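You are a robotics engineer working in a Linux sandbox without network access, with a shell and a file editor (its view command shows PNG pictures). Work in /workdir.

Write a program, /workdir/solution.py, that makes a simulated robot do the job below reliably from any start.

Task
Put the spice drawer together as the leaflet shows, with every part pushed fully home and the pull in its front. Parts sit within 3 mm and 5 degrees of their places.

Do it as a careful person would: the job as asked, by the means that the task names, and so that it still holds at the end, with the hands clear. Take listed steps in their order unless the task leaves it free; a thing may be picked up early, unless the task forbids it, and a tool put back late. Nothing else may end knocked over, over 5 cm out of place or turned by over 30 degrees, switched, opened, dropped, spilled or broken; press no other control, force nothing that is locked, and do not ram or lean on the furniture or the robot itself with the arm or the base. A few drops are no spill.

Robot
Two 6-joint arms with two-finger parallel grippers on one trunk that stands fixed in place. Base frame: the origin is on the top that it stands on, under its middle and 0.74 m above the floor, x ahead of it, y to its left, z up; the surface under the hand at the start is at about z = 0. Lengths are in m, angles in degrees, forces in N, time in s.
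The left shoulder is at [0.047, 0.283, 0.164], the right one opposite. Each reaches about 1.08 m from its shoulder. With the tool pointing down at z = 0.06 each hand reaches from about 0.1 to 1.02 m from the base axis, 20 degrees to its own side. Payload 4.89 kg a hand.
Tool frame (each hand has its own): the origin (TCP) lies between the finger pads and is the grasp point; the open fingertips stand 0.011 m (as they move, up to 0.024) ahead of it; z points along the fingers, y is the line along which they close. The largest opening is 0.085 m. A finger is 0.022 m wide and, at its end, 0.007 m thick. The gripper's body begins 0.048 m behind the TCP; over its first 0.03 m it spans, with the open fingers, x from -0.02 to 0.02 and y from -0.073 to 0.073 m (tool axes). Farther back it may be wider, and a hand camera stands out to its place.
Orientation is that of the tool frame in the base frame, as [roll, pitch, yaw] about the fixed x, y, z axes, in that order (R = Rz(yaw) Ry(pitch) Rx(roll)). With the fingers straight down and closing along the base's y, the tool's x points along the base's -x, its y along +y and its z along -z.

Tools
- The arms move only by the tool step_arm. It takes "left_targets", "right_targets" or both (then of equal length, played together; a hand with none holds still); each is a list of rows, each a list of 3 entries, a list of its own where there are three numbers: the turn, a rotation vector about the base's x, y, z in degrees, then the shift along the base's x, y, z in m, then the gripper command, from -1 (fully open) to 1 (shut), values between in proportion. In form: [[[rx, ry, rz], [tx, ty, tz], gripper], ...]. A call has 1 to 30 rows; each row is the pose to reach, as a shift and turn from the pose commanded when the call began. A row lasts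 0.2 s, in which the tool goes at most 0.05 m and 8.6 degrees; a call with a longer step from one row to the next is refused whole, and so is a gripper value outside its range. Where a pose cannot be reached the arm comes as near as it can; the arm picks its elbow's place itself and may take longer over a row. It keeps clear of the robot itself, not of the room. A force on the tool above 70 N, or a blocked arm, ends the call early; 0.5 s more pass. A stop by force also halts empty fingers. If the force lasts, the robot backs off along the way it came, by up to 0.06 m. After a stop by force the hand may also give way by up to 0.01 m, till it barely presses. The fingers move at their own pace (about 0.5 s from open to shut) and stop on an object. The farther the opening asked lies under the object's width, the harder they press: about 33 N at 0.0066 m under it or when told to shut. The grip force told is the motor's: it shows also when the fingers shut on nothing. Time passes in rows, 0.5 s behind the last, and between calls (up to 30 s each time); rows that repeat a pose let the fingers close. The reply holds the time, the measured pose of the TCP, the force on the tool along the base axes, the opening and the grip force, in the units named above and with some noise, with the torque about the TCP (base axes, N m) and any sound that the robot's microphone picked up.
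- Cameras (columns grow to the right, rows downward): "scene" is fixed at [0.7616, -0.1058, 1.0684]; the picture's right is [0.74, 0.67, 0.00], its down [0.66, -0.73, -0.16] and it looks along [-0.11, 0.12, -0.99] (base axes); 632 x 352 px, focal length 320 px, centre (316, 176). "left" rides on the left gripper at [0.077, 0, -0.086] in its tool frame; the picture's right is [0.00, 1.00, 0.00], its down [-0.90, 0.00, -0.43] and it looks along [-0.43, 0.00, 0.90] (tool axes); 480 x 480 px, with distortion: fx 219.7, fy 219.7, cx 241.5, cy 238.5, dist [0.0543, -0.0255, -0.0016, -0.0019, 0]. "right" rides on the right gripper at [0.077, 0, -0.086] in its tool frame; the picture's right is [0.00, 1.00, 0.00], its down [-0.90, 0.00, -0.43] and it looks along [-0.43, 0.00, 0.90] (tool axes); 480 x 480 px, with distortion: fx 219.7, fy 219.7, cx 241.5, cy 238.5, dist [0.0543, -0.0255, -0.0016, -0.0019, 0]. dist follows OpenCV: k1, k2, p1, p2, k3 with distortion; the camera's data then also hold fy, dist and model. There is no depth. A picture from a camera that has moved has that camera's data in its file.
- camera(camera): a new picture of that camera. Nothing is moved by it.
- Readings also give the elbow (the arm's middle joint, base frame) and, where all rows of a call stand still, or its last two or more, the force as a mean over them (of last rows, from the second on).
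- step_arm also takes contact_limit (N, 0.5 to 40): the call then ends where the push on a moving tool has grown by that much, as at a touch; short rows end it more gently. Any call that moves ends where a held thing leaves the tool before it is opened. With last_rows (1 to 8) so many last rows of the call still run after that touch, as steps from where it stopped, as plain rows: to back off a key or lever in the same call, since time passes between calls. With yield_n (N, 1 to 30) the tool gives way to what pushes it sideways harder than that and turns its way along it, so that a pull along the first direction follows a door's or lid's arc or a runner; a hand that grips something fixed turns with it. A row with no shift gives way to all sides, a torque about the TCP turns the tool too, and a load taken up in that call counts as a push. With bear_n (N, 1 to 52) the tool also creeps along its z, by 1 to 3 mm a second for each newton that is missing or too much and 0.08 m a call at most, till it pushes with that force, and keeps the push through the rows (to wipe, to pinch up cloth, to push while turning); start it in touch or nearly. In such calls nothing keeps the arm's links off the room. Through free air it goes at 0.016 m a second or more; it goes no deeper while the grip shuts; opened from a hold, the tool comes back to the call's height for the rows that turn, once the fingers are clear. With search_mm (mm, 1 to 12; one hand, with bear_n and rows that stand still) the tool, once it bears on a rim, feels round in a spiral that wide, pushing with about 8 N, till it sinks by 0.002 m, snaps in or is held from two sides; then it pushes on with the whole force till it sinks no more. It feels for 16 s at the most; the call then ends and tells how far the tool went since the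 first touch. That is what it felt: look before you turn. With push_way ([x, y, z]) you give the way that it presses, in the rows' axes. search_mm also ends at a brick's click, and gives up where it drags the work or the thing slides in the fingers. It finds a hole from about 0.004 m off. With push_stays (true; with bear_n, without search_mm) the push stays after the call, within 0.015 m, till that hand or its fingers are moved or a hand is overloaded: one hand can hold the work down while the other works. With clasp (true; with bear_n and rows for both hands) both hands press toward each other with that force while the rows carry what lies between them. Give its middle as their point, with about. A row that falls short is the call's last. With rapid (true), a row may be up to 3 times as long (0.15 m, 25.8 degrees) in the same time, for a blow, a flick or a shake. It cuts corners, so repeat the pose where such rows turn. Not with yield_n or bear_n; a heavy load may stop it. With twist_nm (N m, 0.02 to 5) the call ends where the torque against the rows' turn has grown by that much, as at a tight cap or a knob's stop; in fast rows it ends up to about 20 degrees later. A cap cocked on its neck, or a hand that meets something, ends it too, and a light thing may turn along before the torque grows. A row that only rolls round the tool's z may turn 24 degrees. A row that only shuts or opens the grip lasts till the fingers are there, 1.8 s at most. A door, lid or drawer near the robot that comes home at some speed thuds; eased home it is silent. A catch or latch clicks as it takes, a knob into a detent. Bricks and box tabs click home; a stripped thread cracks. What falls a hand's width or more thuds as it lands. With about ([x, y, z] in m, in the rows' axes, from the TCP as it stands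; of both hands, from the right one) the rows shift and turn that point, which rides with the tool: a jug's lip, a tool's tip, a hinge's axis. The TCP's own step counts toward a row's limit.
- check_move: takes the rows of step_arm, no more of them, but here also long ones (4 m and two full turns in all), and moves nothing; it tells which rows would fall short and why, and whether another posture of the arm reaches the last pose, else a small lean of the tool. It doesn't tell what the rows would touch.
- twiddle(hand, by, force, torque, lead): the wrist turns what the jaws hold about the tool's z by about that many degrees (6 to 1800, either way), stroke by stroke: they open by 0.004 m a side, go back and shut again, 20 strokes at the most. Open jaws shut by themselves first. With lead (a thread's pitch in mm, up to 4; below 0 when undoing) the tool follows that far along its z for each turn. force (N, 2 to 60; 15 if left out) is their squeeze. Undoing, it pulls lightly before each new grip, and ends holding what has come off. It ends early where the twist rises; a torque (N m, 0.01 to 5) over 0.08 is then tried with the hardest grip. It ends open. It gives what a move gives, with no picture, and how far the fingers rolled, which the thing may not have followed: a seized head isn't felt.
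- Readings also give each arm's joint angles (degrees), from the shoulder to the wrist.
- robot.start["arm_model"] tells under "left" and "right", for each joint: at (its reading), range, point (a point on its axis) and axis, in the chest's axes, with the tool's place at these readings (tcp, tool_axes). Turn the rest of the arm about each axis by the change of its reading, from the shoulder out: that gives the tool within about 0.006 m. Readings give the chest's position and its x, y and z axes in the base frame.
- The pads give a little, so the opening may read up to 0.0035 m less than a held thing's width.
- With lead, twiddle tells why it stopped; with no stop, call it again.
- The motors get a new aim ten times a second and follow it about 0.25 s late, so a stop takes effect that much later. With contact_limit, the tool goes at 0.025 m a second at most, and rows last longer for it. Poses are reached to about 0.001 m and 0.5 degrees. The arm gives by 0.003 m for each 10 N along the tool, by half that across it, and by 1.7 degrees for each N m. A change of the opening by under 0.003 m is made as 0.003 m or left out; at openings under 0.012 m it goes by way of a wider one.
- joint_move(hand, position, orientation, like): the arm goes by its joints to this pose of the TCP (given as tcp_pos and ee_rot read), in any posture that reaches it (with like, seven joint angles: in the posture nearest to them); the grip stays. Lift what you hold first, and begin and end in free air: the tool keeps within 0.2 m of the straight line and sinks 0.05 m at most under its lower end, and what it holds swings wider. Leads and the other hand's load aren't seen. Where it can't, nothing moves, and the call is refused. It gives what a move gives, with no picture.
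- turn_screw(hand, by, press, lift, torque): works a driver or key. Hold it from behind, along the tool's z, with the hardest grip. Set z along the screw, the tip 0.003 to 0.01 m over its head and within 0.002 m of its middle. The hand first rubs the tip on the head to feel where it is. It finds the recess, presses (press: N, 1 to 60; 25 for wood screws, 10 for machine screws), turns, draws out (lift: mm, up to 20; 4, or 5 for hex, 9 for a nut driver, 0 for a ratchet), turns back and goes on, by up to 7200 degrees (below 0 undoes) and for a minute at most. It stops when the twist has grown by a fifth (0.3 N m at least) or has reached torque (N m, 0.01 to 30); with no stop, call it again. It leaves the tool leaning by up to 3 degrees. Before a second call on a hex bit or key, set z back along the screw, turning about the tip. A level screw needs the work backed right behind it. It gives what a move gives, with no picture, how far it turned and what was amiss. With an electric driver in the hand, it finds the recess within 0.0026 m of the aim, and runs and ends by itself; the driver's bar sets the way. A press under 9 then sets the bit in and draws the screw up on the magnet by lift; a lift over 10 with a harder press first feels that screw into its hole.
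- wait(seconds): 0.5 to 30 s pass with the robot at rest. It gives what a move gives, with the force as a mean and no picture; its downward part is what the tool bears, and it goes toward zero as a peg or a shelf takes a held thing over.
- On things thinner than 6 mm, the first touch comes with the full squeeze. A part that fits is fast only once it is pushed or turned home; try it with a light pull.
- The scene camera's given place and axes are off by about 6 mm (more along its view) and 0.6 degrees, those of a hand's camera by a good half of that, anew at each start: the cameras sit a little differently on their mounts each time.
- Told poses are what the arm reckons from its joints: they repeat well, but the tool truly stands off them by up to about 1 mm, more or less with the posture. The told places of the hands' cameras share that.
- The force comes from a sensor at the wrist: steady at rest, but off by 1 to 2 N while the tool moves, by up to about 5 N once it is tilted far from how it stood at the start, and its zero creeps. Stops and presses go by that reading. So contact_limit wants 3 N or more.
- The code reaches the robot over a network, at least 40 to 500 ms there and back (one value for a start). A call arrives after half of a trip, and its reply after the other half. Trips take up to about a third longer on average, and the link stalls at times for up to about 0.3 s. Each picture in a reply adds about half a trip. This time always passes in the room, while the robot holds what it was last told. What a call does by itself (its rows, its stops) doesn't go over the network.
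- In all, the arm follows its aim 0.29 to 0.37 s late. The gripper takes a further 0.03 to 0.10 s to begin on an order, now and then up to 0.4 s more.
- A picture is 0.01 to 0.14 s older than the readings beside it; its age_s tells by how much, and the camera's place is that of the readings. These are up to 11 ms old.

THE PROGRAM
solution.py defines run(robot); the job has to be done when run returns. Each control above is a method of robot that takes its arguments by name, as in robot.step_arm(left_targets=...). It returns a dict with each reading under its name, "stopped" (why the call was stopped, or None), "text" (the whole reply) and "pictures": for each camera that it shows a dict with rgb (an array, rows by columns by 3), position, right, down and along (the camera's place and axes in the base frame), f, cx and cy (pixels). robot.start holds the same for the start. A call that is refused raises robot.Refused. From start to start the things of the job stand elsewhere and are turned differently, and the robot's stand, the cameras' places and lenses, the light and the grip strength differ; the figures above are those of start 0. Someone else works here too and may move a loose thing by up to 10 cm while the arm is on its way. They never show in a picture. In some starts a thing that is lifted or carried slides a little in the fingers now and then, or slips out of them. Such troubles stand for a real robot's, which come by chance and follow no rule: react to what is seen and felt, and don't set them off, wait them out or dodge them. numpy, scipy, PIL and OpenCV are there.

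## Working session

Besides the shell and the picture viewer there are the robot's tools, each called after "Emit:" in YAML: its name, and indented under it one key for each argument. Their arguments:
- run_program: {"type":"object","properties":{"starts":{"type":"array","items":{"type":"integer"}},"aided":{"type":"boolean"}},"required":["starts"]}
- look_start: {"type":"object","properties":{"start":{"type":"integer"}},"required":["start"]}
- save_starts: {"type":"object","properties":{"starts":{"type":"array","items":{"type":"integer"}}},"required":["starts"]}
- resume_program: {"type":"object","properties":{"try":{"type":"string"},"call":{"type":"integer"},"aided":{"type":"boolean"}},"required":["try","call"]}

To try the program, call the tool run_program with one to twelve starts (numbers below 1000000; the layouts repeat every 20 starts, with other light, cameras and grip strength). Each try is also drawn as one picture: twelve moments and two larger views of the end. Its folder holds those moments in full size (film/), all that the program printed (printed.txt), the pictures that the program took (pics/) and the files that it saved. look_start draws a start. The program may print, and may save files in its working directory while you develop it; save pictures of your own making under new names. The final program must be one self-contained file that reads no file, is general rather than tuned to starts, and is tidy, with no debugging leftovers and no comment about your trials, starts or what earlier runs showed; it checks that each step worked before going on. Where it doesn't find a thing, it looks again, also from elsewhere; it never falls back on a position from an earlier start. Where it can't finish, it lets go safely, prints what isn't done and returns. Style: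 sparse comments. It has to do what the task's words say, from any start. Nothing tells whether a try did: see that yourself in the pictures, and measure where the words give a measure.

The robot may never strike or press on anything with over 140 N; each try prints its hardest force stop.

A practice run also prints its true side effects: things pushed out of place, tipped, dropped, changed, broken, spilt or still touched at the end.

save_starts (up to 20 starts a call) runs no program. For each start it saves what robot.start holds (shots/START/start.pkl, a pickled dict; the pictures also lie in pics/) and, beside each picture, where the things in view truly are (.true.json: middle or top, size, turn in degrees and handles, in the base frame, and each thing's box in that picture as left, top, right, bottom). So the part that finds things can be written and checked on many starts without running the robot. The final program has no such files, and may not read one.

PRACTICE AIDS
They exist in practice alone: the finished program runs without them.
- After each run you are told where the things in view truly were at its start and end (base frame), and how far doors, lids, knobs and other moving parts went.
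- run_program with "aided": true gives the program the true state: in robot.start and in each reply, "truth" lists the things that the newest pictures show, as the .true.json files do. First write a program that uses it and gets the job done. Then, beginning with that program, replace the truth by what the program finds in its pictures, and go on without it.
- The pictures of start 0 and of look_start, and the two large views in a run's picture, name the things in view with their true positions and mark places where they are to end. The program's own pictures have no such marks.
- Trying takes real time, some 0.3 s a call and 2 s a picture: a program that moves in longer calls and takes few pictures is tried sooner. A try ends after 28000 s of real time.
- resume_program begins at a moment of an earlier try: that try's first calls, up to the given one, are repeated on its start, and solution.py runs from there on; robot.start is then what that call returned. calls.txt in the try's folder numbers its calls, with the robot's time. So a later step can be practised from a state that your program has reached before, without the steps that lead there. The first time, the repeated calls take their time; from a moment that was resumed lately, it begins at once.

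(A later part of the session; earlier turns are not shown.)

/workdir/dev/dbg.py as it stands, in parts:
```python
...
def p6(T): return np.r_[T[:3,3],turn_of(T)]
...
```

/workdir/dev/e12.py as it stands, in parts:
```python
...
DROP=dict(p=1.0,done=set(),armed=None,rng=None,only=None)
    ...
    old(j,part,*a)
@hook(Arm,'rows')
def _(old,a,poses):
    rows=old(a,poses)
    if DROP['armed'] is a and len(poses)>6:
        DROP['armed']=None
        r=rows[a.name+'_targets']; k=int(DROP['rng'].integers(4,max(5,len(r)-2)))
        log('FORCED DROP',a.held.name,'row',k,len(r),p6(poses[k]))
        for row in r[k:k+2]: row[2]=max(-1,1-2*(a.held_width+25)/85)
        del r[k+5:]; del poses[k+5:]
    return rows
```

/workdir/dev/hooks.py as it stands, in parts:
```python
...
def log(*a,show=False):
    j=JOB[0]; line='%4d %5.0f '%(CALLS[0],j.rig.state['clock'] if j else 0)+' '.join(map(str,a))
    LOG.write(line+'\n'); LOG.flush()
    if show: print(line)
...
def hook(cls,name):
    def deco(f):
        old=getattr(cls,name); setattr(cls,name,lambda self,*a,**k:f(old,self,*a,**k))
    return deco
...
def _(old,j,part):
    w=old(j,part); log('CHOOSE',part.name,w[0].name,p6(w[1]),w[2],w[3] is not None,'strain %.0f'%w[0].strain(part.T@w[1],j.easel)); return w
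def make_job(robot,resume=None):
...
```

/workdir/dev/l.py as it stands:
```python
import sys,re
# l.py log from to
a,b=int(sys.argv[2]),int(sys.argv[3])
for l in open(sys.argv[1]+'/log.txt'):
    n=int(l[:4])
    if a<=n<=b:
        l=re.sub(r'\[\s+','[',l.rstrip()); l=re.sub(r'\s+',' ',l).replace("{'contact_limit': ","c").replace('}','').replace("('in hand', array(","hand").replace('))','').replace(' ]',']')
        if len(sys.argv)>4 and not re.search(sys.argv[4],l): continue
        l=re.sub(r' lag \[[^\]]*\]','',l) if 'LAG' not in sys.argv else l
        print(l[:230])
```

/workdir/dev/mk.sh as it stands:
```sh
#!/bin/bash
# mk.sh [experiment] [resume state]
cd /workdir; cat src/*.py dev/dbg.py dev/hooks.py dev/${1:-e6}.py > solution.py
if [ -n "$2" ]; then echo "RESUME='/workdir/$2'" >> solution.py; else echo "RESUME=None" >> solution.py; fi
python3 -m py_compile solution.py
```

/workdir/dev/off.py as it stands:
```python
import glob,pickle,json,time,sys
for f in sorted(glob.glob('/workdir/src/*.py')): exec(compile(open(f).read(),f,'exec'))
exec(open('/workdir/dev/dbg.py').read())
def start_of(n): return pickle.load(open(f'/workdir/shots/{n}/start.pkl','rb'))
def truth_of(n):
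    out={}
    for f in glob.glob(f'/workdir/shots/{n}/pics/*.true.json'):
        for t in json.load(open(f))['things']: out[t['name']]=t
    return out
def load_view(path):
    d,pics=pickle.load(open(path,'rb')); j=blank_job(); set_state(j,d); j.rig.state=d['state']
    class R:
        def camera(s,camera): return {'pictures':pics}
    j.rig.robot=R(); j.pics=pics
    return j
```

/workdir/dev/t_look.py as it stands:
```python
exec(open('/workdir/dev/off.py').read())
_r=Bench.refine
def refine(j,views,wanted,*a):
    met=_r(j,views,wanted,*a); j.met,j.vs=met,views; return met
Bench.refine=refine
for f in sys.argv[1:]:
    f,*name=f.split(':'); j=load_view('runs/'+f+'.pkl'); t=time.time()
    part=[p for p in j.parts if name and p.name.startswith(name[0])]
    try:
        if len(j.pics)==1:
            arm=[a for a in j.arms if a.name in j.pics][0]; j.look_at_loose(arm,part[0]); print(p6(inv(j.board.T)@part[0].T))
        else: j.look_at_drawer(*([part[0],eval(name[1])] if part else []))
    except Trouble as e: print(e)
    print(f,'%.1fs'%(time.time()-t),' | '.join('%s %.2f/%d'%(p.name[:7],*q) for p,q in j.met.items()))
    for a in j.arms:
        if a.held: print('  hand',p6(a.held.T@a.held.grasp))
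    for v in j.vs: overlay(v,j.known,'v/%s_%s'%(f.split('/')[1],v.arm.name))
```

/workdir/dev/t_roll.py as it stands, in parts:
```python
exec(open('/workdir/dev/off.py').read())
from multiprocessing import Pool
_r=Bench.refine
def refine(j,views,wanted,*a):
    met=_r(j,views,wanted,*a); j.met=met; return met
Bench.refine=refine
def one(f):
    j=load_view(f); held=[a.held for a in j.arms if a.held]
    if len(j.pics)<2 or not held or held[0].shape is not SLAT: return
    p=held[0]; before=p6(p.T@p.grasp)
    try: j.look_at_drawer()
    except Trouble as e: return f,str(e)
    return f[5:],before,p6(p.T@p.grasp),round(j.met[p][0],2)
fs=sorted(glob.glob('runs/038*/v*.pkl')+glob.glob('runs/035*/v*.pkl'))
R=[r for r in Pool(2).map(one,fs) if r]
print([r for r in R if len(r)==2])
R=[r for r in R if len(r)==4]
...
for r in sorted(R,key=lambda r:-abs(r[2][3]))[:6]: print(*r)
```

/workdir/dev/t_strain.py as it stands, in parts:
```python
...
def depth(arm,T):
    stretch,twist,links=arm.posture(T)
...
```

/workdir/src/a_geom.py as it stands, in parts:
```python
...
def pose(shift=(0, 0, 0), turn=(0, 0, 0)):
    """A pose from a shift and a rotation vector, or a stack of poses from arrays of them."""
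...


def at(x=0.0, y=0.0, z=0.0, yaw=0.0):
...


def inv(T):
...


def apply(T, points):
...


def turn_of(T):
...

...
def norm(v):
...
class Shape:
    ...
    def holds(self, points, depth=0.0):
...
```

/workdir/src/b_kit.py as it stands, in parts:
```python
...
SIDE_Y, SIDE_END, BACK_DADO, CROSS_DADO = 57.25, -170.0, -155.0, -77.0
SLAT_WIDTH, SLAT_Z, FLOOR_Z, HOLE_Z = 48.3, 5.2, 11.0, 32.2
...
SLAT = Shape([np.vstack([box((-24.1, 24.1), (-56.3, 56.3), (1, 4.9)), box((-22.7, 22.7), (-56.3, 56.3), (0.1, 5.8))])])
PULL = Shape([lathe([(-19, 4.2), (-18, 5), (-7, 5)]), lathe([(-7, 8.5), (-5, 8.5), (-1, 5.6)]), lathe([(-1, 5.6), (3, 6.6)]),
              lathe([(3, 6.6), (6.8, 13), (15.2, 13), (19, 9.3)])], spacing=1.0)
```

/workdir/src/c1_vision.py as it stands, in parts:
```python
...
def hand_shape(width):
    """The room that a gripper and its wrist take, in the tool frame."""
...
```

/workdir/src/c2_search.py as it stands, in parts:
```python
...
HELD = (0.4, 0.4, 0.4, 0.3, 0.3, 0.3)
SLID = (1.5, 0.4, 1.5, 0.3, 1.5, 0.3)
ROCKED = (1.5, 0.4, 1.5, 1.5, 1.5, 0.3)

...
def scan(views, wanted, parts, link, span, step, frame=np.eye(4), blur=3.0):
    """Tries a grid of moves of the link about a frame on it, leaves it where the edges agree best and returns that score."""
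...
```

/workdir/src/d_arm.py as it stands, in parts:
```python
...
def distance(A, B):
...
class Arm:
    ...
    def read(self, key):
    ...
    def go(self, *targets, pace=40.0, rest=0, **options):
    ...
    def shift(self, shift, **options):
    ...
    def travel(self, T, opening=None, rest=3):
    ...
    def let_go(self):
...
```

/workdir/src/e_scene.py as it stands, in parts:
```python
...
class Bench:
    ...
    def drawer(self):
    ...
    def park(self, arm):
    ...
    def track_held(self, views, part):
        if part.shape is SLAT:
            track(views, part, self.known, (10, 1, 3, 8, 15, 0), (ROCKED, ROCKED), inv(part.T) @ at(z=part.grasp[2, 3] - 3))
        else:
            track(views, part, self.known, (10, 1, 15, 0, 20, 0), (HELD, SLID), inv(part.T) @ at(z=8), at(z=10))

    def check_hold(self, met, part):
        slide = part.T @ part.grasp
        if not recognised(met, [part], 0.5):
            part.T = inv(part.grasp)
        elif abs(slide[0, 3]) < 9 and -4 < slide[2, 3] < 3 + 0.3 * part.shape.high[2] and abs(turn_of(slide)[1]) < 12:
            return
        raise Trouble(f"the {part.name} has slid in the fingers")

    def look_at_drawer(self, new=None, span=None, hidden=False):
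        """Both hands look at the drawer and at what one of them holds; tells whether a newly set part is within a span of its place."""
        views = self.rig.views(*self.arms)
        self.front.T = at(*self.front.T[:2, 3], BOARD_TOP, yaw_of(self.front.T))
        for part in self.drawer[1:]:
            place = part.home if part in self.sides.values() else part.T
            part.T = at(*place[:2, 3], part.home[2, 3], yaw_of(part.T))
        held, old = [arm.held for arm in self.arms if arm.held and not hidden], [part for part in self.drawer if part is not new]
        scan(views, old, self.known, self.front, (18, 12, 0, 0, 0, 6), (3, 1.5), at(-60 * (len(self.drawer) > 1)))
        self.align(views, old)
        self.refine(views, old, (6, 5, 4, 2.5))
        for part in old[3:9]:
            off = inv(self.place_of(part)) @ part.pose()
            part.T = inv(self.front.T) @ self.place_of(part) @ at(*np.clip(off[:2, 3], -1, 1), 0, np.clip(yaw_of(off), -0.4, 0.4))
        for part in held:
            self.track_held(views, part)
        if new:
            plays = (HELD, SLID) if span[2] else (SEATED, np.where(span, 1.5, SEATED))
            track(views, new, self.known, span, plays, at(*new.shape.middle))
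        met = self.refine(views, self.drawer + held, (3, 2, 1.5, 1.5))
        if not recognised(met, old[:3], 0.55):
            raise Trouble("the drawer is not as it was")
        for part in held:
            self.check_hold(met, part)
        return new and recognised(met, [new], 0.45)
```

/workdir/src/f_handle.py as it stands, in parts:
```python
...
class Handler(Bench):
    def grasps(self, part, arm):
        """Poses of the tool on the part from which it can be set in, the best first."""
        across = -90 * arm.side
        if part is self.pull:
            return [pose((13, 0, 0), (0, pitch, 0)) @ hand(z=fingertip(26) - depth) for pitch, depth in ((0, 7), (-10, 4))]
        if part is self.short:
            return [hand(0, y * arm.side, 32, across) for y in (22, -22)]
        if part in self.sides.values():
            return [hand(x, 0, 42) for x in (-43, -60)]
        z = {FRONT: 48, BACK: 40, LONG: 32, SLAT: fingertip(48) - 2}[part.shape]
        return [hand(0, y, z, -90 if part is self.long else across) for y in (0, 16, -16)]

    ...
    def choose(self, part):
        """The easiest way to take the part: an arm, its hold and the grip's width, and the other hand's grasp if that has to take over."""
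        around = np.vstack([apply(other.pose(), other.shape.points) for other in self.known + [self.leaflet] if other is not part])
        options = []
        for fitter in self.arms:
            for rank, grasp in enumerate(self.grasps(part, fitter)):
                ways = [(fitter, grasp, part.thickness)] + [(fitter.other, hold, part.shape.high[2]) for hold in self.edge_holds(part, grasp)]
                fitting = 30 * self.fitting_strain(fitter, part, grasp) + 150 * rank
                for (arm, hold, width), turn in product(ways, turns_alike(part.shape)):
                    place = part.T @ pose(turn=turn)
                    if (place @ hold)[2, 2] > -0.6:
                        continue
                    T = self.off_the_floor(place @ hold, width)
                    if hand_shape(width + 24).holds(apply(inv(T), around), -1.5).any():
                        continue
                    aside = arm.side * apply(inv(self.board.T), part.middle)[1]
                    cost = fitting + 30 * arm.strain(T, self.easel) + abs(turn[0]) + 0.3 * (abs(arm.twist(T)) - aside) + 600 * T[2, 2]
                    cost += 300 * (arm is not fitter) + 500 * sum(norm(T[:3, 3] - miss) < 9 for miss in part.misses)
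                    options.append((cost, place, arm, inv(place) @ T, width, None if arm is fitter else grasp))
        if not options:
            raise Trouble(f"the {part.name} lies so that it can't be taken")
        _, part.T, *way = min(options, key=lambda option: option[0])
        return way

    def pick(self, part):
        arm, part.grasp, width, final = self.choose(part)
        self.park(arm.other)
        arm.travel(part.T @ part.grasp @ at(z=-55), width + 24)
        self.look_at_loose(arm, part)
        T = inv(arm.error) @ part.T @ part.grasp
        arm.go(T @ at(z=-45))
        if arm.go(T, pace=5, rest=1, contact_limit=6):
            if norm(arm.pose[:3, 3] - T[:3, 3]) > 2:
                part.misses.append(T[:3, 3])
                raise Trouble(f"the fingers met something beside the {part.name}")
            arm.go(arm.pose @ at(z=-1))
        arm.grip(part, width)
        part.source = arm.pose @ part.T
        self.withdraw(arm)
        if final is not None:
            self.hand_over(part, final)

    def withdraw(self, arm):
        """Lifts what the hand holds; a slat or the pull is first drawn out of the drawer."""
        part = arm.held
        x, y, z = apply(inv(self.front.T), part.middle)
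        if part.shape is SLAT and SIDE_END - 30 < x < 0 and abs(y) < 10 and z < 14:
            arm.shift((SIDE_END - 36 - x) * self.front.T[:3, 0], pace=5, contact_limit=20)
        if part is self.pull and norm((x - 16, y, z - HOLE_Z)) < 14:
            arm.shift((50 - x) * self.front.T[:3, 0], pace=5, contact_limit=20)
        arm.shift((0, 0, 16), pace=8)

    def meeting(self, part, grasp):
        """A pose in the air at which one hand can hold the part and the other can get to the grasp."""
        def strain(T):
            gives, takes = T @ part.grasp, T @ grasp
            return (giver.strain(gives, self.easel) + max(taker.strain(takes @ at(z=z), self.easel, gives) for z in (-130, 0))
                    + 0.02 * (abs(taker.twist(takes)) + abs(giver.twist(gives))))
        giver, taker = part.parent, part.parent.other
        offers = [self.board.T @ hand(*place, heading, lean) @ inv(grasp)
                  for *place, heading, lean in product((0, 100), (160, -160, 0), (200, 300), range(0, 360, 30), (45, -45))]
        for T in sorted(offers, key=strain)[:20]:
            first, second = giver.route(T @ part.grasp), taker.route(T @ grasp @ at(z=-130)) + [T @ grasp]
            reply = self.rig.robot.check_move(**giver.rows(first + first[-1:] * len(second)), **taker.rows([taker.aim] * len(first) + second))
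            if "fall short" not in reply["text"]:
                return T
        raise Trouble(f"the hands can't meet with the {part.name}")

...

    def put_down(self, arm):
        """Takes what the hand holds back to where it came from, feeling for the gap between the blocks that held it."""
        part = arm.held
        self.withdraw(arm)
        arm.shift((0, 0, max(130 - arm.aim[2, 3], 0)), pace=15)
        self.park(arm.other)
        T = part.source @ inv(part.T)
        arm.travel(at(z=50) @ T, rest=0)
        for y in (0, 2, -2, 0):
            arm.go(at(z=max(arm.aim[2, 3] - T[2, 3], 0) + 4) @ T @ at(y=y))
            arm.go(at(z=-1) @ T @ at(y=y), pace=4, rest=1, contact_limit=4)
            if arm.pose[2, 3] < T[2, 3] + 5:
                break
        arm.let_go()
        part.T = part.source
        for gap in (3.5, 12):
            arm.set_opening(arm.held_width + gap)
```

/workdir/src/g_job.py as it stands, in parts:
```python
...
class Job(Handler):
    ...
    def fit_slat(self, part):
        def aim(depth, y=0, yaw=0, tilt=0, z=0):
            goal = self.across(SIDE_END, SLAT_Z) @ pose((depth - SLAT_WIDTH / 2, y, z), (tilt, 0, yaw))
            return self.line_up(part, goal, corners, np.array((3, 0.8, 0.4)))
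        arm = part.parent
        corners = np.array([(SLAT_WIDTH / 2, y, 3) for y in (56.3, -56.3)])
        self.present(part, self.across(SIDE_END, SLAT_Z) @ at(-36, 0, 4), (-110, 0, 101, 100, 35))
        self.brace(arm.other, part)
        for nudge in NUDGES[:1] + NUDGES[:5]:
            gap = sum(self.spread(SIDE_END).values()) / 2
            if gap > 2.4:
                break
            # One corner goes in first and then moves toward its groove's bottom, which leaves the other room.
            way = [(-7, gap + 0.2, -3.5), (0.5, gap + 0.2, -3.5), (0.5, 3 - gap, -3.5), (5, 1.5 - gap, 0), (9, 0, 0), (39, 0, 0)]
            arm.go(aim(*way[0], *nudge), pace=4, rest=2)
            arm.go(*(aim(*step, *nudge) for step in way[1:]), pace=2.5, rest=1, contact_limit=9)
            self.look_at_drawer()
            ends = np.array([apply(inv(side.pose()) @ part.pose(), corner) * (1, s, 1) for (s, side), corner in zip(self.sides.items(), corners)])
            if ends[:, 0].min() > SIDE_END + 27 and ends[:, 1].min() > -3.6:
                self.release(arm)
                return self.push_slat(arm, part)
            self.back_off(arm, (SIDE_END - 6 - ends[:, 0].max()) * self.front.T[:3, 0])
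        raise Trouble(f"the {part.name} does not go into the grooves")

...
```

```bash
cd /workdir; cat > dev/sub.py <<'E'
def sub(f,a,b):
    f='/workdir/src/'+f; s=open(f).read(); assert s.count(a)==1,(f,a,s.count(a)); open(f,'w').write(s.replace(a,b))
def between(f,a,b,new):
    f='/workdir/src/'+f; s=open(f).read(); assert s.count(a)==1,(f,a); i=s.index(a); k=s.index(b,i+1); open(f,'w').write(s[:i]+new+s[k:])
E
python3 - <<'E'
exec(open('dev/sub.py').read())
sub('e_scene.py','(ROCKED, ROCKED)','np.add((HELD, SLID), ROCKING)')
sub('c2_search.py','ROCKED = (1.5, 0.4, 1.5, 1.5, 1.5, 0.3)','ROCKING = (0, 0, 0, 0.7, 0, 0)')
sub('e_scene.py','and abs(turn_of(slide)[1]) < 12:','and (np.abs(turn_of(slide)[:2]) < (6, 12)).all():')
E
OMP_NUM_THREADS=1 python3 dev/t_roll.py;  python3 dev/t_look.py 039_start101/v045 039_start101/v052;  python3 dev/l.py runs/039_start101 192 212 | cut -c1-200 | head -24
```

```text
[]
65 mean [-0.33  0.28 -0.08 -0.05  0.01 -0.01] sd [0.55 0.59 0.47 0.25 0.27 0.11] max [1.5  1.42 1.35 0.98 0.71 0.33] 
old [-0.28  0.37  0.02 -0.03 -0.02 -0.02] [0.52 0.65 0.45 0.14 0.25 0.11] [1.5  2.1  1.22 0.36 0.56 0.33]
035_start81/v023.pkl [-0.17  1.54  0.5   0.2  -0.26 -0.02] [-0.26  1.41  1.    0.98 -0.14 -0.07] 0.63
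038_start92/v027.pkl [ 0.2  -0.28  0.4  -0.22 -0.56 -0.11] [ 0.23 -0.39  0.38 -0.64 -0.54 -0.15] 0.83
038_start92/v026.pkl [ 0.39  0.28  0.18 -0.12 -0.01 -0.08] [ 0.35 -0.36  0.03 -0.6  -0.34 -0.05] 0.77
035_start81/v019.pkl [-0.82  1.11 -0.53 -0.02  0.11  0.07] [-0.83  0.96 -0.51 -0.46  0.1   0.1 ] 0.85
035_start84/v028.pkl [-0.5   1.32  0.23 -0.26 -0.19 -0.01] [-0.53  1.24  0.2  -0.44 -0.09  0.03] 0.91
038_start104/v030.pkl [-0.05  0.07 -0.05  0.05  0.2  -0.03] [ 0.06 -0.08 -0.18 -0.38  0.38 -0.05] 0.86
039_start101/v045 0.9s front 0.88/59 | right s 0.87/444 | left si 0.86/187 | first s 0.94/247
  hand [ 1.49  1.21 -0.45  3.84 -0.41  0.07]
the drawer is not as it was
039_start101/v052 0.7s front 0.09/124 | right s 0.24/440 | left si 0.61/152 | first s 0.67/154
  hand [ 1.94  1.4  -0.69  4.41 -0.48  0.09]
 192 492 look 52 front 0.09/123 | right side 0.24/440 | left side 0.56/149 | first slat 0.50/158
 192 492 front [57.38 -0.99 9.36 -0.09 -0.23 -1.84]
 192 492 right side [0.21 0.04 -0.01 -0.07 -0.06 -0.86]
 192 492 left side [-0.23 0.85 0.02 -0.09 -0.04 0.86]
 192 492 first slat hand[1.71, 0.02, -0.43, 0.77, -0.5 , 0.08]
 192 492 TROUBLE the drawer is not as it was
 192 492 SAVED s192
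 192 492 INSTALL first slat 2
 193 495 r 3 at [681.9 43. 150.8] F [0.3 0.1 0.2] M [-0.03 0.04 -0.02] w 0.0
 195 500 r 19 at [329.6 -240.4 640.2] F [0.3 0. 0.] M [0.01 0.05 -0.02] w 0.0
 196 500 TRUE left drawer side [491. -12. 35.] yaw 90.0 tilt 0
 196 500 TRUE right drawer side [491. 103. 35.] yaw 89.0 tilt 0
 196 500 TRUE walnut drawer front [580. 45. 38.] yaw 90.0 tilt 0
 196 502 l 3 c20 at [401.5 43.7 35.8] F [1.3 0.6 -1.] M [-0.04 -0.04 -0.06] w 48.0 part [-172.07 -6.08 1.24 0. 0.74 1.9]
 197 502 TRUE left drawer side [493. -12. 44.] yaw 90.0 tilt 5
 197 502 TRUE right drawer side [493. 103. 43.] yaw 89.0 tilt 5
 197 502 TRUE cedar bottom slat [401. 46. 34.] yaw 90.0 tilt 4
 197 503 l 2 at [401.3 43.7 52.1] F [-0.2 -0.5 -2.] M [0.06 -0.05 -0.07] w 48.0 part [-172.24 -6.09 17.54 -0.1 1.04 1.9]
 198 503 TRUE left drawer side [493. -11. 119.] yaw 90.0 tilt 7
 198 503 TRUE right drawer side [493. 104. 119.] yaw 89.0 tilt 7
 198 503 TRUE cedar bottom slat [401. 47. 112.] yaw 90.0 tilt 3
 198 505 l 6 at [400.7 43.9 129.9] F [0.1 -0.3 -1.2] M [0.04 0.1 -0.05] w 48.0 part [-172.18 -5.7 95.35 0.1 0.94 1.9]
 199 505 TRUE left drawer side [553. -129. 84.] yaw 93.0 tilt 2
 199 505 TRUE right drawer side [542. -14. 90.] yaw 92.0 tilt 7
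```

```bash
cd /workdir; cat > dev/t_score.py <<'E'
exec(open('/workdir/dev/off.py').read())
from multiprocessing import Pool
def one(f):
    j=load_view(f)
    if len(j.pics)<2 or j.easel is None or not j.front.known: return
    out=[]
    for off in (at(),at(27,0),at(-25,20,0,8)):
      j=load_view(f); j.front.T=j.front.T@off
      views=j.rig.views(*j.arms); old=j.drawer
      t=time.time()
      s=scan(views, old, j.known, j.front, (18, 12, 0, 0, 0, 6), (3, 1.5), at(-60 * (len(j.drawer) > 1)))
      if not out: ref=j.front.T
      out.append(s)
    j=load_view(f); j.front.T=j.front.T@off; views=j.rig.views(*j.arms); t=time.time()
    s=scan(views, j.drawer, j.known, j.front, (48, 36, 0, 0, 0, 14), (4, 2), at(-60 * (len(j.drawer) > 1)),blur=4)
    return f[5:],len(j.drawer),np.array(out),round(s,2),round(distance(ref,j.front.T),1),round(time.time()-t,1)
fs=sorted(glob.glob('runs/038*/v*.pkl'))[::2]+['runs/039_start101/v052.pkl']
R=[r for r in Pool(2).map(one,fs) if r]
A=np.array([r[2] for r in R]); print(len(A)); print(np.percentile(A,[0,5,25,50,75,95,100],axis=0))
print(R[-1]); print(np.percentile([r[4] for r in R],[50,75,90,95,100]))
for r in sorted(R,key=lambda r:r[2][0])[:6]: print(*r)
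E
OMP_NUM_THREADS=1 python3 dev/t_score.py
```

```text
65
[[0.36 0.17 0.2 ]
 [0.54 0.26 0.22]
 [0.6  0.35 0.31]
 [0.67 0.4  0.36]
 [0.72 0.44 0.42]
 [0.77 0.49 0.46]
 [0.83 0.53 0.54]]
('039_start101/v052.pkl', 3, array([0.36, 0.28, 0.5 ], dtype=float32), np.float32(0.59), np.float64(7.0), 0.5)
[0.5  0.8  1.16 1.5  7.  ]
039_start101/v052.pkl 3 [0.36 0.28 0.5 ] 0.59 7.0 0.5
038_start87/v063.pkl 9 [0.47 0.23 0.3 ] 0.56 0.6 0.6
038_start86/v021.pkl 4 [0.54 0.35 0.32] 0.62 0.8 0.4
038_start87/v019.pkl 3 [0.54 0.41 0.31] 0.51 0.3 0.4
038_start86/v045.pkl 9 [0.55 0.26 0.22] 0.5 0.4 0.5
038_start87/v029.pkl 5 [0.56 0.3  0.26] 0.53 1.6 0.6
```

```bash
cd /workdir; python3 - <<'E'
exec(open('dev/sub.py').read())
sub('e_scene.py','''        scan(views, old, self.known, self.front, (18, 12, 0, 0, 0, 6), (3, 1.5), at(-60 * (len(self.drawer) > 1)))
''','''        expected, pivot = self.front.T, at(-60 * (len(self.drawer) > 1))
        if scan(views, old, self.known, self.front, (18, 12, 0, 0, 0, 6), (3, 1.5), pivot) < 0.55:
            self.front.T = expected
            scan(views, old, self.known, self.front, (48, 36, 0, 0, 0, 14), (4, 2), pivot, blur=4)
''')
sub('f_handle.py','for y in (0, 16, -16)]','for y in (0, 16, -16) + (30, -30) * (part is not self.long)]')
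sub('f_handle.py','''                    if hand_shape(width + 24).holds(apply(inv(T), around), -1.5).any():
                        continue
''','''                    spares = [spare for spare in (24, 9) if not hand_shape(width + spare).holds(apply(inv(T), around), -1.5).any()]
                    if not spares:
                        continue
''')
sub('f_handle.py','''                    cost += 300 * (arm is not fitter) + 500 * sum(norm(T[:3, 3] - miss) < 9 for miss in part.misses)
                    options.append((cost, place, arm, inv(place) @ T, width, None if arm is fitter else grasp))
''','''                    cost += 300 * (arm is not fitter) - 10 * spares[0] + 500 * sum(norm(T[:3, 3] - miss) < 9 for miss in part.misses)
                    options.append((cost, place, arm, inv(place) @ T, width, spares[0], None if arm is fitter else grasp))
''')
sub('f_handle.py','arm, part.grasp, width, final = self.choose(part)','arm, part.grasp, width, spare, final = self.choose(part)')
sub('f_handle.py','at(z=-55), width + 24)','at(z=-55), width + spare)')
sub('f_handle.py','- T[:3, 3]) > 2:','- T[:3, 3]) > 3:')
sub('f_handle.py',"an arm, its hold and the grip's width, and the other hand's grasp if that has to take over.","an arm, its hold, the grip's width and spare opening, and the other hand's grasp if it takes over.")
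between('f_handle.py','    def withdraw(self','    def meeting','''    def depth(self, part):
        """How far a slat is in the grooves, or the pull in its hole."""
        x, y, z = apply(inv(self.front.T), part.middle)
        if part.shape is SLAT and x < 0 and abs(y) < 10 and z < 14:
            return x + SLAT_WIDTH / 2 - SIDE_END
        return 28 - x if part is self.pull and norm((x - 16, y, z - HOLE_Z)) < 20 else -np.inf

    def withdraw(self, arm):
        """Lifts what the hand holds; a slat or the pull is first drawn out of the drawer."""
        out = self.depth(arm.held) + 12
        if out > 0:
            arm.shift((out if arm.held is self.pull else -out) * self.front.T[:3, 0], pace=5, contact_limit=20)
        arm.shift((0, 0, 16), pace=8)

''')
between('f_handle.py','    def put_down(self','        arm.let_go()','''    def put_down(self, arm):
        """Takes what the hand holds back to where it came from, feeling for the gap between the blocks that held it."""
        part = arm.held
        if self.depth(part) > 8:
            part.source = part.pose()
        else:
            self.withdraw(arm)
            arm.shift((0, 0, max(130 - arm.aim[2, 3], 0)), pace=15)
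            self.park(arm.other)
            T = part.source @ inv(part.T)
            arm.travel(at(z=50) @ T, rest=0)
            for y in (0, 2, -2, 0):
                arm.go(at(z=max(arm.aim[2, 3] - T[2, 3], 0) + 4) @ T @ at(y=y))
                arm.go(at(z=-1) @ T @ at(y=y), pace=4, rest=1, contact_limit=4)
                if arm.pose[2, 3] < T[2, 3] + 5:
                    break
''')
sub('g_job.py','if gap > 2.4:','if gap > 2.4 or self.depth(part) > 8:')
s=open('dev/hooks.py').read().replace("w[2],w[3] is not None","w[2],w[3],w[4] is not None"); open('dev/hooks.py','w').write(s)
s=open('dev/e12.py').read()
a=s.index("@hook(Arm,'rows')")
s=s[:a]+'''@hook(Arm,'rows')
def _(old,a,poses):
    if DROP['armed'] is not a or len(poses)<=6: return old(a,poses)
    DROP['armed']=None; rng=DROP['rng']
    k=int(rng.integers(4,max(5,min(len(poses)-2,20)))); roll=rng.choice([0,-1,1],p=[0.3,0.35,0.35])*(a.held.shape not in (SLAT,PULL))
    log('FORCED DROP',a.held.name,'row',k,len(poses),'roll',roll,p6(poses[k]))
    tail=poses[k:k+5]; n=4*abs(roll)
    poses[k:]=[poses[k-1]@pose(turn=(7*roll*(i+1),0,0)) for i in range(n)]+[T@pose(turn=(7*roll*n,0,0)) for T in tail]
    rows=old(a,poses)
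    for row in rows[a.name+'_targets'][k+n:k+n+2]: row[2]=max(-1,1-2*(a.held_width+(25,45)[abs(roll)])/85)
    return rows
'''
open('dev/e12.py','w').write(s)
E
cat > dev/ev.sh <<'E'
for r in runs/$1*; do echo == $r; python3 dev/l.py $r 0 3000 "FORCED|TROUBLE|search|CHOOSE.*True|SHOVE" | awk '$1>24' | sed -e 's/TROUBLE/!/' -e 's/slipped out of the fingers/slipped/' | cut -c1-130; done
E
chmod +x dev/ev.sh; dev/mk.sh e12
```

```text
(no output)
```

Emit:
run_program:
  starts: [102,103]
  aided: true

```text
start 102: the program ran to its end; ended at 1792 s after 679 calls; force stops 0; side effects: none; picture: runs/040_start102/film.png
truly, at the start (base frame, m): left drawer side middle [0.521, -0.165, 0.035], turned 90.0 degrees; right drawer side middle [0.521, 0.155, 0.035], turned 90.0 degrees; cedar bottom slat middle [0.455, -0.305, 0.021], turned 93.0 degrees; cedar bottom slat middle [0.54, -0.305, 0.021], turned 88.0 degrees; cedar bottom slat middle [0.625, -0.305, 0.021], turned 92.0 degrees; ash drawer back middle [0.44, 0.285, 0.035], turned 90.0 degrees; long cherry divider middle [0.5, 0.295, 0.027], turned 90.0 degrees; short cherry divider middle [0.56, 0.285, 0.027], turned 90.0 degrees; turned beech pull middle [0.649, 0.251, 0.022], turned 90.0 degrees; walnut drawer front middle [0.614, -0.005, 0.038], turned 90.0 degrees; spice drawer kit board middle [0.55, -0.005, 0.011], turned 90.0 degrees
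truly, at the end (base frame, m): left drawer side middle [0.536, -0.064, 0.035], turned 93.0 degrees; right drawer side middle [0.53, 0.05, 0.035], turned 93.0 degrees; cedar bottom slat middle [0.492, -0.01, 0.017], turned 93.0 degrees; cedar bottom slat middle [0.588, -0.005, 0.017], turned -87.0 degrees; cedar bottom slat middle [0.54, -0.007, 0.017], turned -87.0 degrees; ash drawer back middle [0.462, -0.011, 0.035], turned 93.0 degrees; long cherry divider middle [0.539, -0.007, 0.038], turned 3.0 degrees; short cherry divider middle [0.565, 0.103, 0.012], turned 31.0 degrees; turned beech pull middle [0.649, 0.251, 0.022], turned 94.0 degrees
  31    95 TROUBLE the right side slipped out of the fingers
  78   225 TROUBLE the left side slipped out of the fingers
 141   394 TROUBLE the first slat slipped out of the fingers
 202   554 TROUBLE the second slat slipped out of the fingers
 268   723 TROUBLE the third slat is no longer where it was
 294   796 TROUBLE the third slat is no longer where it was
 325   895 TROUBLE the third slat slipped out of the fingers
 385  1036 TROUBLE the back slipped out of the fingers
 435  1174 TROUBLE the long divider slipped out of the fingers
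 477  1295 TROUBLE the left arm can't reach where it should
 557  1459 TROUBLE the short divider slipped out of the fingers
 580  1537 TROUBLE the short divider lies so that it can't be taken
 604  1599 TROUBLE the short divider lies so that it can't be taken
 628  1660 TROUBLE the short divider lies so that it can't be taken
 652  1721 TROUBLE the short divider lies so that it can't be taken
 676  1782 TROUBLE the short divider lies so that it can't be taken

start 103: the program ran to its end; ended at 1473 s after 507 calls; force stops 1, the hardest at 70 N; side effects: none; picture: runs/040_start103/film.png
truly, at the start (base frame, m): left drawer side middle [0.521, -0.115, 0.035], turned 90.0 degrees; right drawer side middle [0.521, 0.205, 0.035], turned 90.0 degrees; cedar bottom slat middle [0.455, -0.255, 0.021], turned 93.0 degrees; cedar bottom slat middle [0.54, -0.255, 0.021], turned 88.0 degrees; cedar bottom slat middle [0.625, -0.255, 0.021], turned 92.0 degrees; ash drawer back middle [0.44, 0.335, 0.035], turned 90.0 degrees; long cherry divider middle [0.5, 0.345, 0.027], turned 90.0 degrees; short cherry divider middle [0.56, 0.335, 0.027], turned 90.0 degrees; turned beech pull middle [0.649, 0.301, 0.022], turned 90.0 degrees; walnut drawer front middle [0.614, 0.045, 0.038], turned 90.0 degrees; spice drawer kit board middle [0.55, 0.045, 0.011], turned 90.0 degrees
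truly, at the end (base frame, m): left drawer side middle [0.53, -0.012, 0.035], turned 90.0 degrees; right drawer side middle [0.532, 0.102, 0.035], turned 89.0 degrees; cedar bottom slat middle [0.49, 0.046, 0.017], turned 89.0 degrees; cedar bottom slat middle [0.586, 0.045, 0.017], turned 89.0 degrees; cedar bottom slat middle [0.538, 0.045, 0.017], turned 89.0 degrees; ash drawer back middle [0.46, 0.045, 0.035], turned 89.0 degrees; long cherry divider middle [0.513, 0.142, 0.012], turned 12.0 degrees; short cherry divider middle [0.56, 0.335, 0.027], turned 90.0 degrees; turned beech pull middle [0.649, 0.301, 0.022], turned 94.0 degrees
  31   105 TROUBLE the right side slipped out of the fingers
  78   248 TROUBLE the left side slipped out of the fingers
 141   431 TROUBLE the first slat slipped out of the fingers
 201   592 TROUBLE the second slat slipped out of the fingers
 202   593 TROUBLE the right hand did not get where it should
 265   753 TROUBLE the third slat slipped out of the fingers
 324   908 TROUBLE the back slipped out of the fingers
 374  1060 TROUBLE the long divider slipped out of the fingers
 405  1166 TROUBLE the fingers did not close on the long divider
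 432  1258 TROUBLE the long divider lies so that it can't be taken
 456  1326 TROUBLE the long divider lies so that it can't be taken
 480  1394 TROUBLE the long divider lies so that it can't be taken
 504  1462 TROUBLE the long divider lies so that it can't be taken
```

```bash
cd /workdir; dev/ev.sh 040
```

```text
== runs/040_start102
 30 93 FORCED DROP right side row 4 7 roll 0 [564. 87.33 150. 0.52 180. -0.]
 31 95 ! the right side slipped
 49 137 search right side 0.90 [57.87 120.71 8.94 -0.03 -0.03 -0.65] mid [525.44 116.9 34.86]
 77 222 FORCED DROP left side row 4 7 roll 1 [563.33 -96.33 150. -0. 180. -0.]
 78 225 ! the left side slipped
 96 266 search left side 0.88 [56.66 -132.36 14.38 -90.07 -0.91 0.84] mid [524.19 -112.72 14.01]
 101 310 CHOOSE left side right [-107. -15.8 26. -0. 127.28 127.28] 52.0 24 True strain 0
 140 390 FORCED DROP first slat row 12 30 roll 0 [484.17 -180.83 150. 25.3 178.15 -0.1]
 141 394 ! the first slat slipped
 159 435 search first slat 0.76 [-56.75 -183.05 12.94 5.74 -1.19 72.05] mid [494.53 -188.1 15.52]
 201 550 FORCED DROP second slat row 13 29 roll 0 [433.92 -168.42 150. 5.63 179.88 -0.05]
 202 554 ! the second slat slipped
 220 595 search second slat 0.78 [76.52 -301.27 17.06 -0.87 -1.31 -178.6] mid [627.94 -305.77 19.57]
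 268 723 ! the third slat is no longer where it was
 286 765 search third slat 0.82 [-9.96 -4.01 0.07 -0.06 0.02 2.14] mid [540.87 -8.7 2.85]
 294 796 ! the third slat is no longer where it was
 312 838 search third slat 0.78 [-118.41 -173.35 11.93 0.67 -6.03 80.31] mid [432.54 -178.47 14.49]
 324 891 FORCED DROP third slat row 12 19 roll 0 [412.15 -53.15 150. -101.46 147.6 1.74]
 325 895 ! the third slat slipped
 343 936 search third slat 0.87 [-137.58 -53.25 9.14 -0.12 0.03 -23.68] mid [413.34 -58.2 11.84]
 384 1033 FORCED DROP back row 6 12 roll 0 [452.5 137. 150. -125.32 -129.21 0.]
 385 1036 ! the back slipped
 403 1077 search back 0.92 [-99.73 168.04 8.96 -0.04 -0.01 1.78] mid [450.75 163.16 34.75]
 434 1170 FORCED DROP long divider row 6 15 roll -1 [513.55 186.18 150. -87.76 157.15 -0.31]
 435 1174 ! the long divider slipped
 453 1215 search long divider 0.84 [-5.92 198.44 11.92 -3.4 -89.9 -3.38] mid [526.71 195.05 11.98]
 458 1258 CHOOSE long divider left [-20.35 63. 17.85 -69.28 69.28 -69.28] 35.7 24 True strain 0
 477 1295 ! the left arm can't reach where it should
 556 1453 FORCED DROP short divider row 14 27 roll 1 [549. 140. 150. -1.57 179.99 -0.]
 557 1459 ! the short divider slipped
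 575 1500 search short divider 0.91 [5.72 123.4 11.78 45.97 81.24 -46.01] mid [565.51 103.44 11.74]
 580 1537 ! the short divider lies so that it can't be taken
 604 1599 ! the short divider lies so that it can't be taken
 628 1660 ! the short divider lies so that it can't be taken
 652 1721 ! the short divider lies so that it can't be taken
 676 1782 ! the short divider lies so that it can't be taken
 676 1782 ! the short divider lies so that it can't be taken
== runs/040_start103
 30 102 FORCED DROP right side row 4 7 roll 0 [563.33 137.33 150. 0.52 180. 0.]
 31 105 ! the right side slipped
 49 151 search right side 0.93 [56.44 117.03 9.05 -0.08 -0.05 -1.97] mid [522.76 164.73 34.98]
 77 245 FORCED DROP left side row 4 7 roll 0 [563. -47. 150. -0. 180. 0.52]
 78 248 ! the left side slipped
 96 295 search left side 0.89 [56.7 -114.34 9.17 -0.09 -0.03 0.42] mid [523.05 -70.1 35.07]
 140 427 FORCED DROP first slat row 10 15 roll 0 [417.33 13.67 150. 126.51 -127.98 1.05]
 141 431 ! the first slat slipped
 159 477 search first slat 0.81 [-134.55 -72.23 8.91 0.05 -0.01 -157.26] mid [414.77 -27.44 11.91]
 200 587 FORCED DROP second slat row 13 16 roll 0 [405. 46.67 112.67 126.47 -127.58 0.55]
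 201 592 ! the second slat slipped
 202 593 ! the right hand did not get where it should
 224 645 search second slat 0.87 [-144.31 0.01 8.84 -0.06 0.02 179.45] mid [404.99 44.79 11.86]
 264 749 FORCED DROP third slat row 7 14 roll 0 [425. -66.12 150. 128.09 -126.28 0.21]
 265 753 ! the third slat slipped
 283 799 search third slat 0.82 [-120.3 -134. 8.91 0.09 0.02 -179.03] mid [429.04 -89.21 11.89]
 323 903 FORCED DROP back row 9 12 roll 1 [456.5 82.12 150. -127.76 -126.79 0.]
 324 908 ! the back slipped
 342 954 search back 0.91 [-110.32 71.5 8.97 -0.03 -0.03 -2.16] mid [438.97 116.3 34.83]
 373 1055 FORCED DROP long divider row 11 16 roll -1 [527.75 120.25 150. -34.54 176.66 -0.]
 374 1060 ! the long divider slipped
 392 1106 search long divider 0.94 [-35.04 91.31 11.84 -76.81 64.05 76.73] mid [511.05 153.68 11.85]
 397 1147 CHOOSE long divider left [20.39 63. 17.85 69.28 -69.28 -69.28] 35.7 9 True strain 0
 405 1166 ! the fingers did not close on the long divider
 427 1218 search long divider 0.93 [-32.87 79.71 11.83 -78.31 62.96 78.22] mid [512.6 141.96 11.83]
 432 1258 ! the long divider lies so that it can't be taken
 456 1326 ! the long divider lies so that it can't be taken
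 480 1394 ! the long divider lies so that it can't be taken
 504 1462 ! the long divider lies so that it can't be taken
 504 1462 ! the long divider lies so that it can't be taken
```

```bash
cd /workdir; python3 dev/l.py runs/040_start103 200 204 | cut -c1-250; python3 dev/l.py runs/040_start103 398 406 | cut -c1-250; python3 dev/l.py runs/040_start102 459 490 | grep -v -E "^ ?[0-9]+ [0-9]+ (front|right side|left side|first|second|third|back) " | cut -c1-330;  python3 dev/l.py runs/040_start102 20 270 "search.*slat|TRUE.*slat" | cut -c1-200; cat dev/ortho.py | head -30
```

```text
 200 585 TRUE cedar bottom slat [625. -255. 37.] yaw 92.0 tilt 0
 200 587 r 2 at [624.6 -254.2 53.6] F [0. -0.7 -1.2] M [0.08 -0.01 0.] w 48.0 part [91.64 -299.66 18.71 -0.25 0.18 2.56]
 200 587 FORCED DROP second slat row 13 16 roll 0 [405. 46.67 112.67 126.47 -127.58 0.55]
 201 592 TROUBLE the second slat slipped out of the fingers
 201 592 r 16 at [405.1 45.9 39.] F [-0.4 -2.2 2.7] M [0.14 0.03 0.02] w 0.0 heard: thud
 201 592 SAVED s201
 201 592 INSTALL second slat 1
 202 593 r 19 at [404.6 46.4 114.1] F [0.2 -0.6 -0.9] M [0.11 0.03 0.] w 0.0 stopped in row 3 (right hand): the held thing left the tool; the commanded pose is now the measured one
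 202 593 TROUBLE the right hand did not get where it should
 202 593 SAVED s202
 202 593 INSTALL second slat 2
 203 595 r 1 at [404.7 46.2 150.2] F [0.6 -0.4 -0.7] M [0.06 0.07 -0.01] w 0.0
 398 1154 r 17 at [329.4 -240. 640.] F [-0.8 -0.6 -0.9] M [0.07 -0.11 -0.01] w 0.0
 399 1157 l 11 at [573. 165.2 86.8] F [-0.3 0.3 0.] M [-0.05 -0.02 0.] w 45.2
 400 1157 look 104 long divider 0.95/176
 400 1157 long divider [-34.86 91.65 11.86 -61.63 -73.89 -61.77]
 401 1159 l 1 at [573.9 165.1 77.] F [-0.1 0.3 0.2] M [-0.05 -0.01 0.01] w 45.2
 402 1162 l 10 c6 at [573.9 164.9 34.7] F [-0.2 0.2 0.9] M [0.03 -0.01 0.01] w 45.2 stopped in row 10 (left hand): the force on the tool changed by as much as was asked; the commanded pose now lies on the row's line, as far along 
 403 1163 l 1 at [573.9 165. 35.7] F [-0.1 0.1 -0.1] M [0. 0. 0.] w 45.2
 404 1163 TRUE long cherry divider [513. 142. 12.] yaw 12.0 tilt 90
 404 1165 l 1 at [574.2 164.6 38.2] F [-0.3 0. 1.3] M [-0.04 -0.07 0.] w 0.0 stops so far: 1, the hardest at 70 N stopped in row 1 (left hand): the force on the tool passed its limit at 70 N (the readings are from after the stop);
 405 1166 l 1 at [574. 164.6 38.5] F [-0.9 0.3 0.6] M [-0.04 -0.01 -0.01] w 16.0 stops so far: 1, the hardest at 70 N
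 405 1166 TROUBLE the fingers did not close on the long divider
 405 1166 SAVED s405
 405 1166 INSTALL long divider 2
 406 1168 l 3 at [573.5 165.3 150.5] F [-0.1 0.3 -0.5] M [-0.03 0.01 -0.02] w 16.0 stops so far: 1, the hardest at 70 N
 459 1264 r 17 at [329.7 -239.7 640.3] F [0.5 0.5 -0.8] M [-0.09 0.12 0.03] w 0.0
 460 1268 l 19 at [522.1 132.4 87.1] F [0.1 0.2 -0.4] M [0. 0.02 -0.01] w 59.6
 461 1268 look 125 long divider 0.87/178
 461 1268 long divider [-6.24 197.68 11.98 -124.94 4.75 125.07]
 462 1270 l 1 at [522.1 130.5 78.1] F [1.7 -0.1 -0.7] M [0.03 0.23 -0.01] w 59.6
 463 1272 l 10 c6 at [522.1 130.6 33.] F [0.7 0. -0.3] M [0.03 0.12 0.] w 59.6
 464 1274 l 1 at [522.2 130.5 33.1] F [0.8 0.2 0.4] M [-0.02 0.12 0.] w 36.1
 465 1274 TRUE long cherry divider [526. 194. 32.] yaw 86.0 tilt 89
 465 1275 l 2 at [522. 130.4 49.] F [0.7 -0.1 -0.2] M [0.03 0.09 -0.03] w 36.1 part [200.35 -15.18 7.91 -63.7 72.58 63.65]
 469 1275 TRUE long cherry divider [559. 2. 293.] yaw 119.0 tilt 44
 469 1280 l 12 at [602.6 -46.9 303.7] F [1.4 -0.5 -1.4] M [0.03 0.27 -0.13] w 36.1 part [14.16 -29.76 256.89 -45.67 27.82 109.51]
 470 1284 r 18 at [470.6 -51.5 392.4] F [-1.6 -1.1 -1.2] M [0.2 -0.26 0.02] w 30.0
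 471 1286 r 5 at [517.1 -25. 339.] F [-1.7 -0.5 -1.1] M [0.13 -0.29 -0.03] w 30.0
 473 1286 look 126 long divider 0.79/284
 473 1286 long divider hand[-2.23, -0.13, -0.91, -0.19, 2.52, -0.4]
 474 1290 r 12 c6 at [551.1 -2.9 302.8] F [-1.8 -0.5 -0.8] M [0.12 -0.28 -0.04] w 30.0
 475 1292 r 1 at [551.1 -2.9 302.8] F [-1.7 -0.6 -0.6] M [0.08 -0.32 -0.02] w 5.9
 476 1293 l 1 at [602.7 -46.9 303.4] F [0.8 -0.9 -0.8] M [0.1 0.21 -0.14] w 55.7
 477 1295 TROUBLE the left arm can't reach where it should
 477 1295 l 7 at [632.4 -28.9 339.1] F [0.9 -1.4 -2.2] M [0.06 0.31 -0.2] w 55.7 left hand out of reach, approached as far as the arm can: row 4 (row 4: joint 3 at its end (1 is at the shoulder); short by 0.009 m and 0.0 degrees)
 477 1295 SAVED s477
 477 1295 INSTALL long divider 2
 478 1296 l 1 at [632. -28.8 338.8] F [1.1 -1.7 -1.9] M [0.12 0.29 -0.24] w 55.7
 480 1300 l 15 at [329.7 239.7 639.9] F [1.1 -0.3 -0.5] M [0.06 0.15 -0.02] w 55.7
 481 1300 TRUE long cherry divider [559. 2. 309.] yaw 118.0 tilt 45
 481 1302 r 3 at [550.8 -2.9 319.6] F [-1.9 -0.3 -1.5] M [0.12 -0.29 -0.05] w 5.9 part [14.03 -33.37 276.74 -46. 26.1 107.44]
 482 1303 r 1 at [550.9 -2.9 319.5] F [-1.7 -0.2 -1.6] M [0.12 -0.28 -0.05] w 5.9 part [14.03 -33.47 276.64 -46. 26.1 107.44]
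 483 1304 r 1 at [550.9 -2.9 319.6] F [-1.7 -0.3 -1.5] M [0.13 -0.27 -0.04] w 5.9 part [14.03 -33.47 276.74 -46. 26.1 107.44]
 485 1305 TRUE long cherry divider [500. 295. 76.] yaw 90.0 tilt 0
 485 1308 r 12 at [499.9 295.7 90.8] F [0. 0.3 -0.5] M [-0.08 0.02 0.02] w 5.9 part [304.6 20.32 38.45 -0.21 -0.07 86.78]
 486 1309 r 1 at [500.1 295.8 95.3] F [0. 0.7 -0.8] M [-0.13 0.03 -0.02] w 5.9 part [304.69 20.12 42.95 -0.21 -0.07 86.78]
 487 1313 r 15 c4 at [500.4 295.8 41.9] F [-0.1 0.4 0.6] M [-0.1 -0.03 0.02] w 5.9 part [304.66 19.74 -10.44 -0.21 -0.07 86.78] stopped in row 15 (right hand): the force on the tool changed by as much as was asked; the commanded p
 488 1314 r 1 at [500.4 295.8 41.9] F [-0.1 0.5 0.4] M [-0.1 -0.02 0.01] w 10.1
 489 1316 r 1 at [500.4 295.9 41.9] F [-0.2 0.5 0.4] M [-0.09 -0.04 0.01] w 17.9
 490 1317 r 3 at [500.3 295.7 150.7] F [-0.4 0.5 -0.4] M [-0.08 -0.04 -0.02] w 17.9
 23 58 search first slat 0.90 [-9.65 -300.2 18.21 -0.12 0.05 -2.14] mid [541.57 -304.84 20.81]
 23 58 search second slat 0.84 [-95.09 -300.35 18.27 -0.01 -0.17 -176.96] mid [456.13 -305.14 20.83]
 23 58 search third slat 0.82 [76.11 -300.37 18.11 -0.1 -0.17 -177.95] mid [627.33 -304.86 20.75]
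 140 389 TRUE cedar bottom slat [539. -305. 37.] yaw 88.0 tilt 0
 141 390 TRUE cedar bottom slat [493. -188. 15.] yaw 163.0 tilt 3
 159 435 search first slat 0.76 [-56.75 -183.05 12.94 5.74 -1.19 72.05] mid [494.53 -188.1 15.52]
 171 482 TRUE cedar bottom slat [494. -188. 31.] yaw 162.0 tilt 3
 172 483 TRUE cedar bottom slat [403. -7. 20.] yaw -90.0 tilt 4
 181 503 TRUE cedar bottom slat [454. -6. 17.] yaw -89.0 tilt 0
 187 514 TRUE cedar bottom slat [470. -5. 17.] yaw -90.0 tilt 0
 188 516 TRUE cedar bottom slat [455. -305. 21.] yaw 93.0 tilt 0
 188 516 TRUE cedar bottom slat [505. -5. 17.] yaw -90.0 tilt 0
 188 516 TRUE cedar bottom slat [625. -305. 21.] yaw 92.0 tilt 0
 189 519 TRUE cedar bottom slat [540. -5. 17.] yaw -90.0 tilt 0
 190 522 TRUE cedar bottom slat [585. -5. 17.] yaw -89.0 tilt 0
 201 548 TRUE cedar bottom slat [454. -305. 37.] yaw 93.0 tilt 0
 202 550 TRUE cedar bottom slat [432. -179. 15.] yaw 170.0 tilt 3
 220 595 search second slat 0.78 [76.52 -301.27 17.06 -0.87 -1.31 -178.6] mid [627.94 -305.77 19.57]
 232 644 TRUE cedar bottom slat [624. -306. 37.] yaw 92.0 tilt 0
 233 645 TRUE cedar bottom slat [406. -8. 21.] yaw -89.0 tilt 1
 241 664 TRUE cedar bottom slat [410. -7. 16.] yaw -93.0 tilt 1
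 242 666 TRUE cedar bottom slat [455. -7. 17.] yaw -89.0 tilt 1
 248 677 TRUE cedar bottom slat [472. -6. 17.] yaw -87.0 tilt 0
 249 680 TRUE cedar bottom slat [507. -6. 17.] yaw -87.0 tilt 0
 250 683 TRUE cedar bottom slat [539. -6. 17.] yaw -87.0 tilt 0
 251 686 TRUE cedar bottom slat [586. -5. 17.] yaw -87.0 tilt 0
import pickle,numpy as np,cv2
def proj(p,X):
    C=np.array([p['right'],p['down'],p['along']]); q=(X-p['position'])@C.T
    x,y=q[...,0]/q[...,2],q[...,1]/q[...,2]
    k1,k2,p1,p2,k3=p.get('dist',np.zeros(5)); r=x*x+y*y; f=1+k1*r+k2*r*r+k3*r**3
    xd=x*f+2*p1*x*y+p2*(r+2*x*x); yd=y*f+p1*(r+2*y*y)+2*p2*x*y
    return np.stack([p['f']*xd+p['cx'],p.get('fy',p['f'])*yd+p['cy']],-1)
def ortho(p,O,ax,val,ur,vr,s=10,gam=1,name='',R=np.eye(3)):
    # ax: 'xy' -> u along x, v along y ; third fixed at val (mm)
    i,j=['xyz'.index(c) for c in ax]; k=3-i-j
    u=np.linspace(ur[0],ur[1],int(abs(ur[1]-ur[0])*s)+1); v=np.linspace(vr[0],vr[1],int(abs(vr[1]-vr[0])*s)+1)
    X=np.zeros((len(v),len(u),3)); X[...,i]=u[None]; X[...,j]=v[:,None]; X[...,k]=val
    m=proj(p,X@R.T/1000+O).astype(np.float32)
    im=cv2.remap(p['rgb'][:,:,::-1],m[...,0],m[...,1],cv2.INTER_CUBIC)
    im=(255*(im/255.)**gam).astype(np.uint8)
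    im=cv2.copyMakeBorder(im,22,2,32,4,cv2.BORDER_CONSTANT,value=(255,255,255))
    st=5 if s>=7 else 10
    for a in range(int(min(ur)),int(max(ur))+1):
        x=32+int(round(abs(a-ur[0])*s)); cv2.line(im,(x,22),(x,22-(8 if a%5==0 else 3)),(0,0,0))
        if a%st==0: cv2.putText(im,str(a),(x-10,11),0,0.35,(0,0,0))
    for a in range(int(min(vr)),int(max(vr))+1):
        y=22+int(round(abs(a-vr[0])*s)); cv2.line(im,(32,y),(32-(8 if a%5==0 else 3),y),(0,0,0))
        if a%st==0: cv2.putText(im,str(a),(0,y+3),0,0.33,(0,0,0))
    cv2.putText(im,name,(36,36),0,0.45,(0,255,255))
    return im
def pack(ims,W=1800,out='v/a.png'):
    rows=[[]];x=0
    for i in ims:
        if x+i.shape[1]>W and rows[-1]: rows.append([]);x=0
        rows[-1].append(i);x+=i.shape[1]
```

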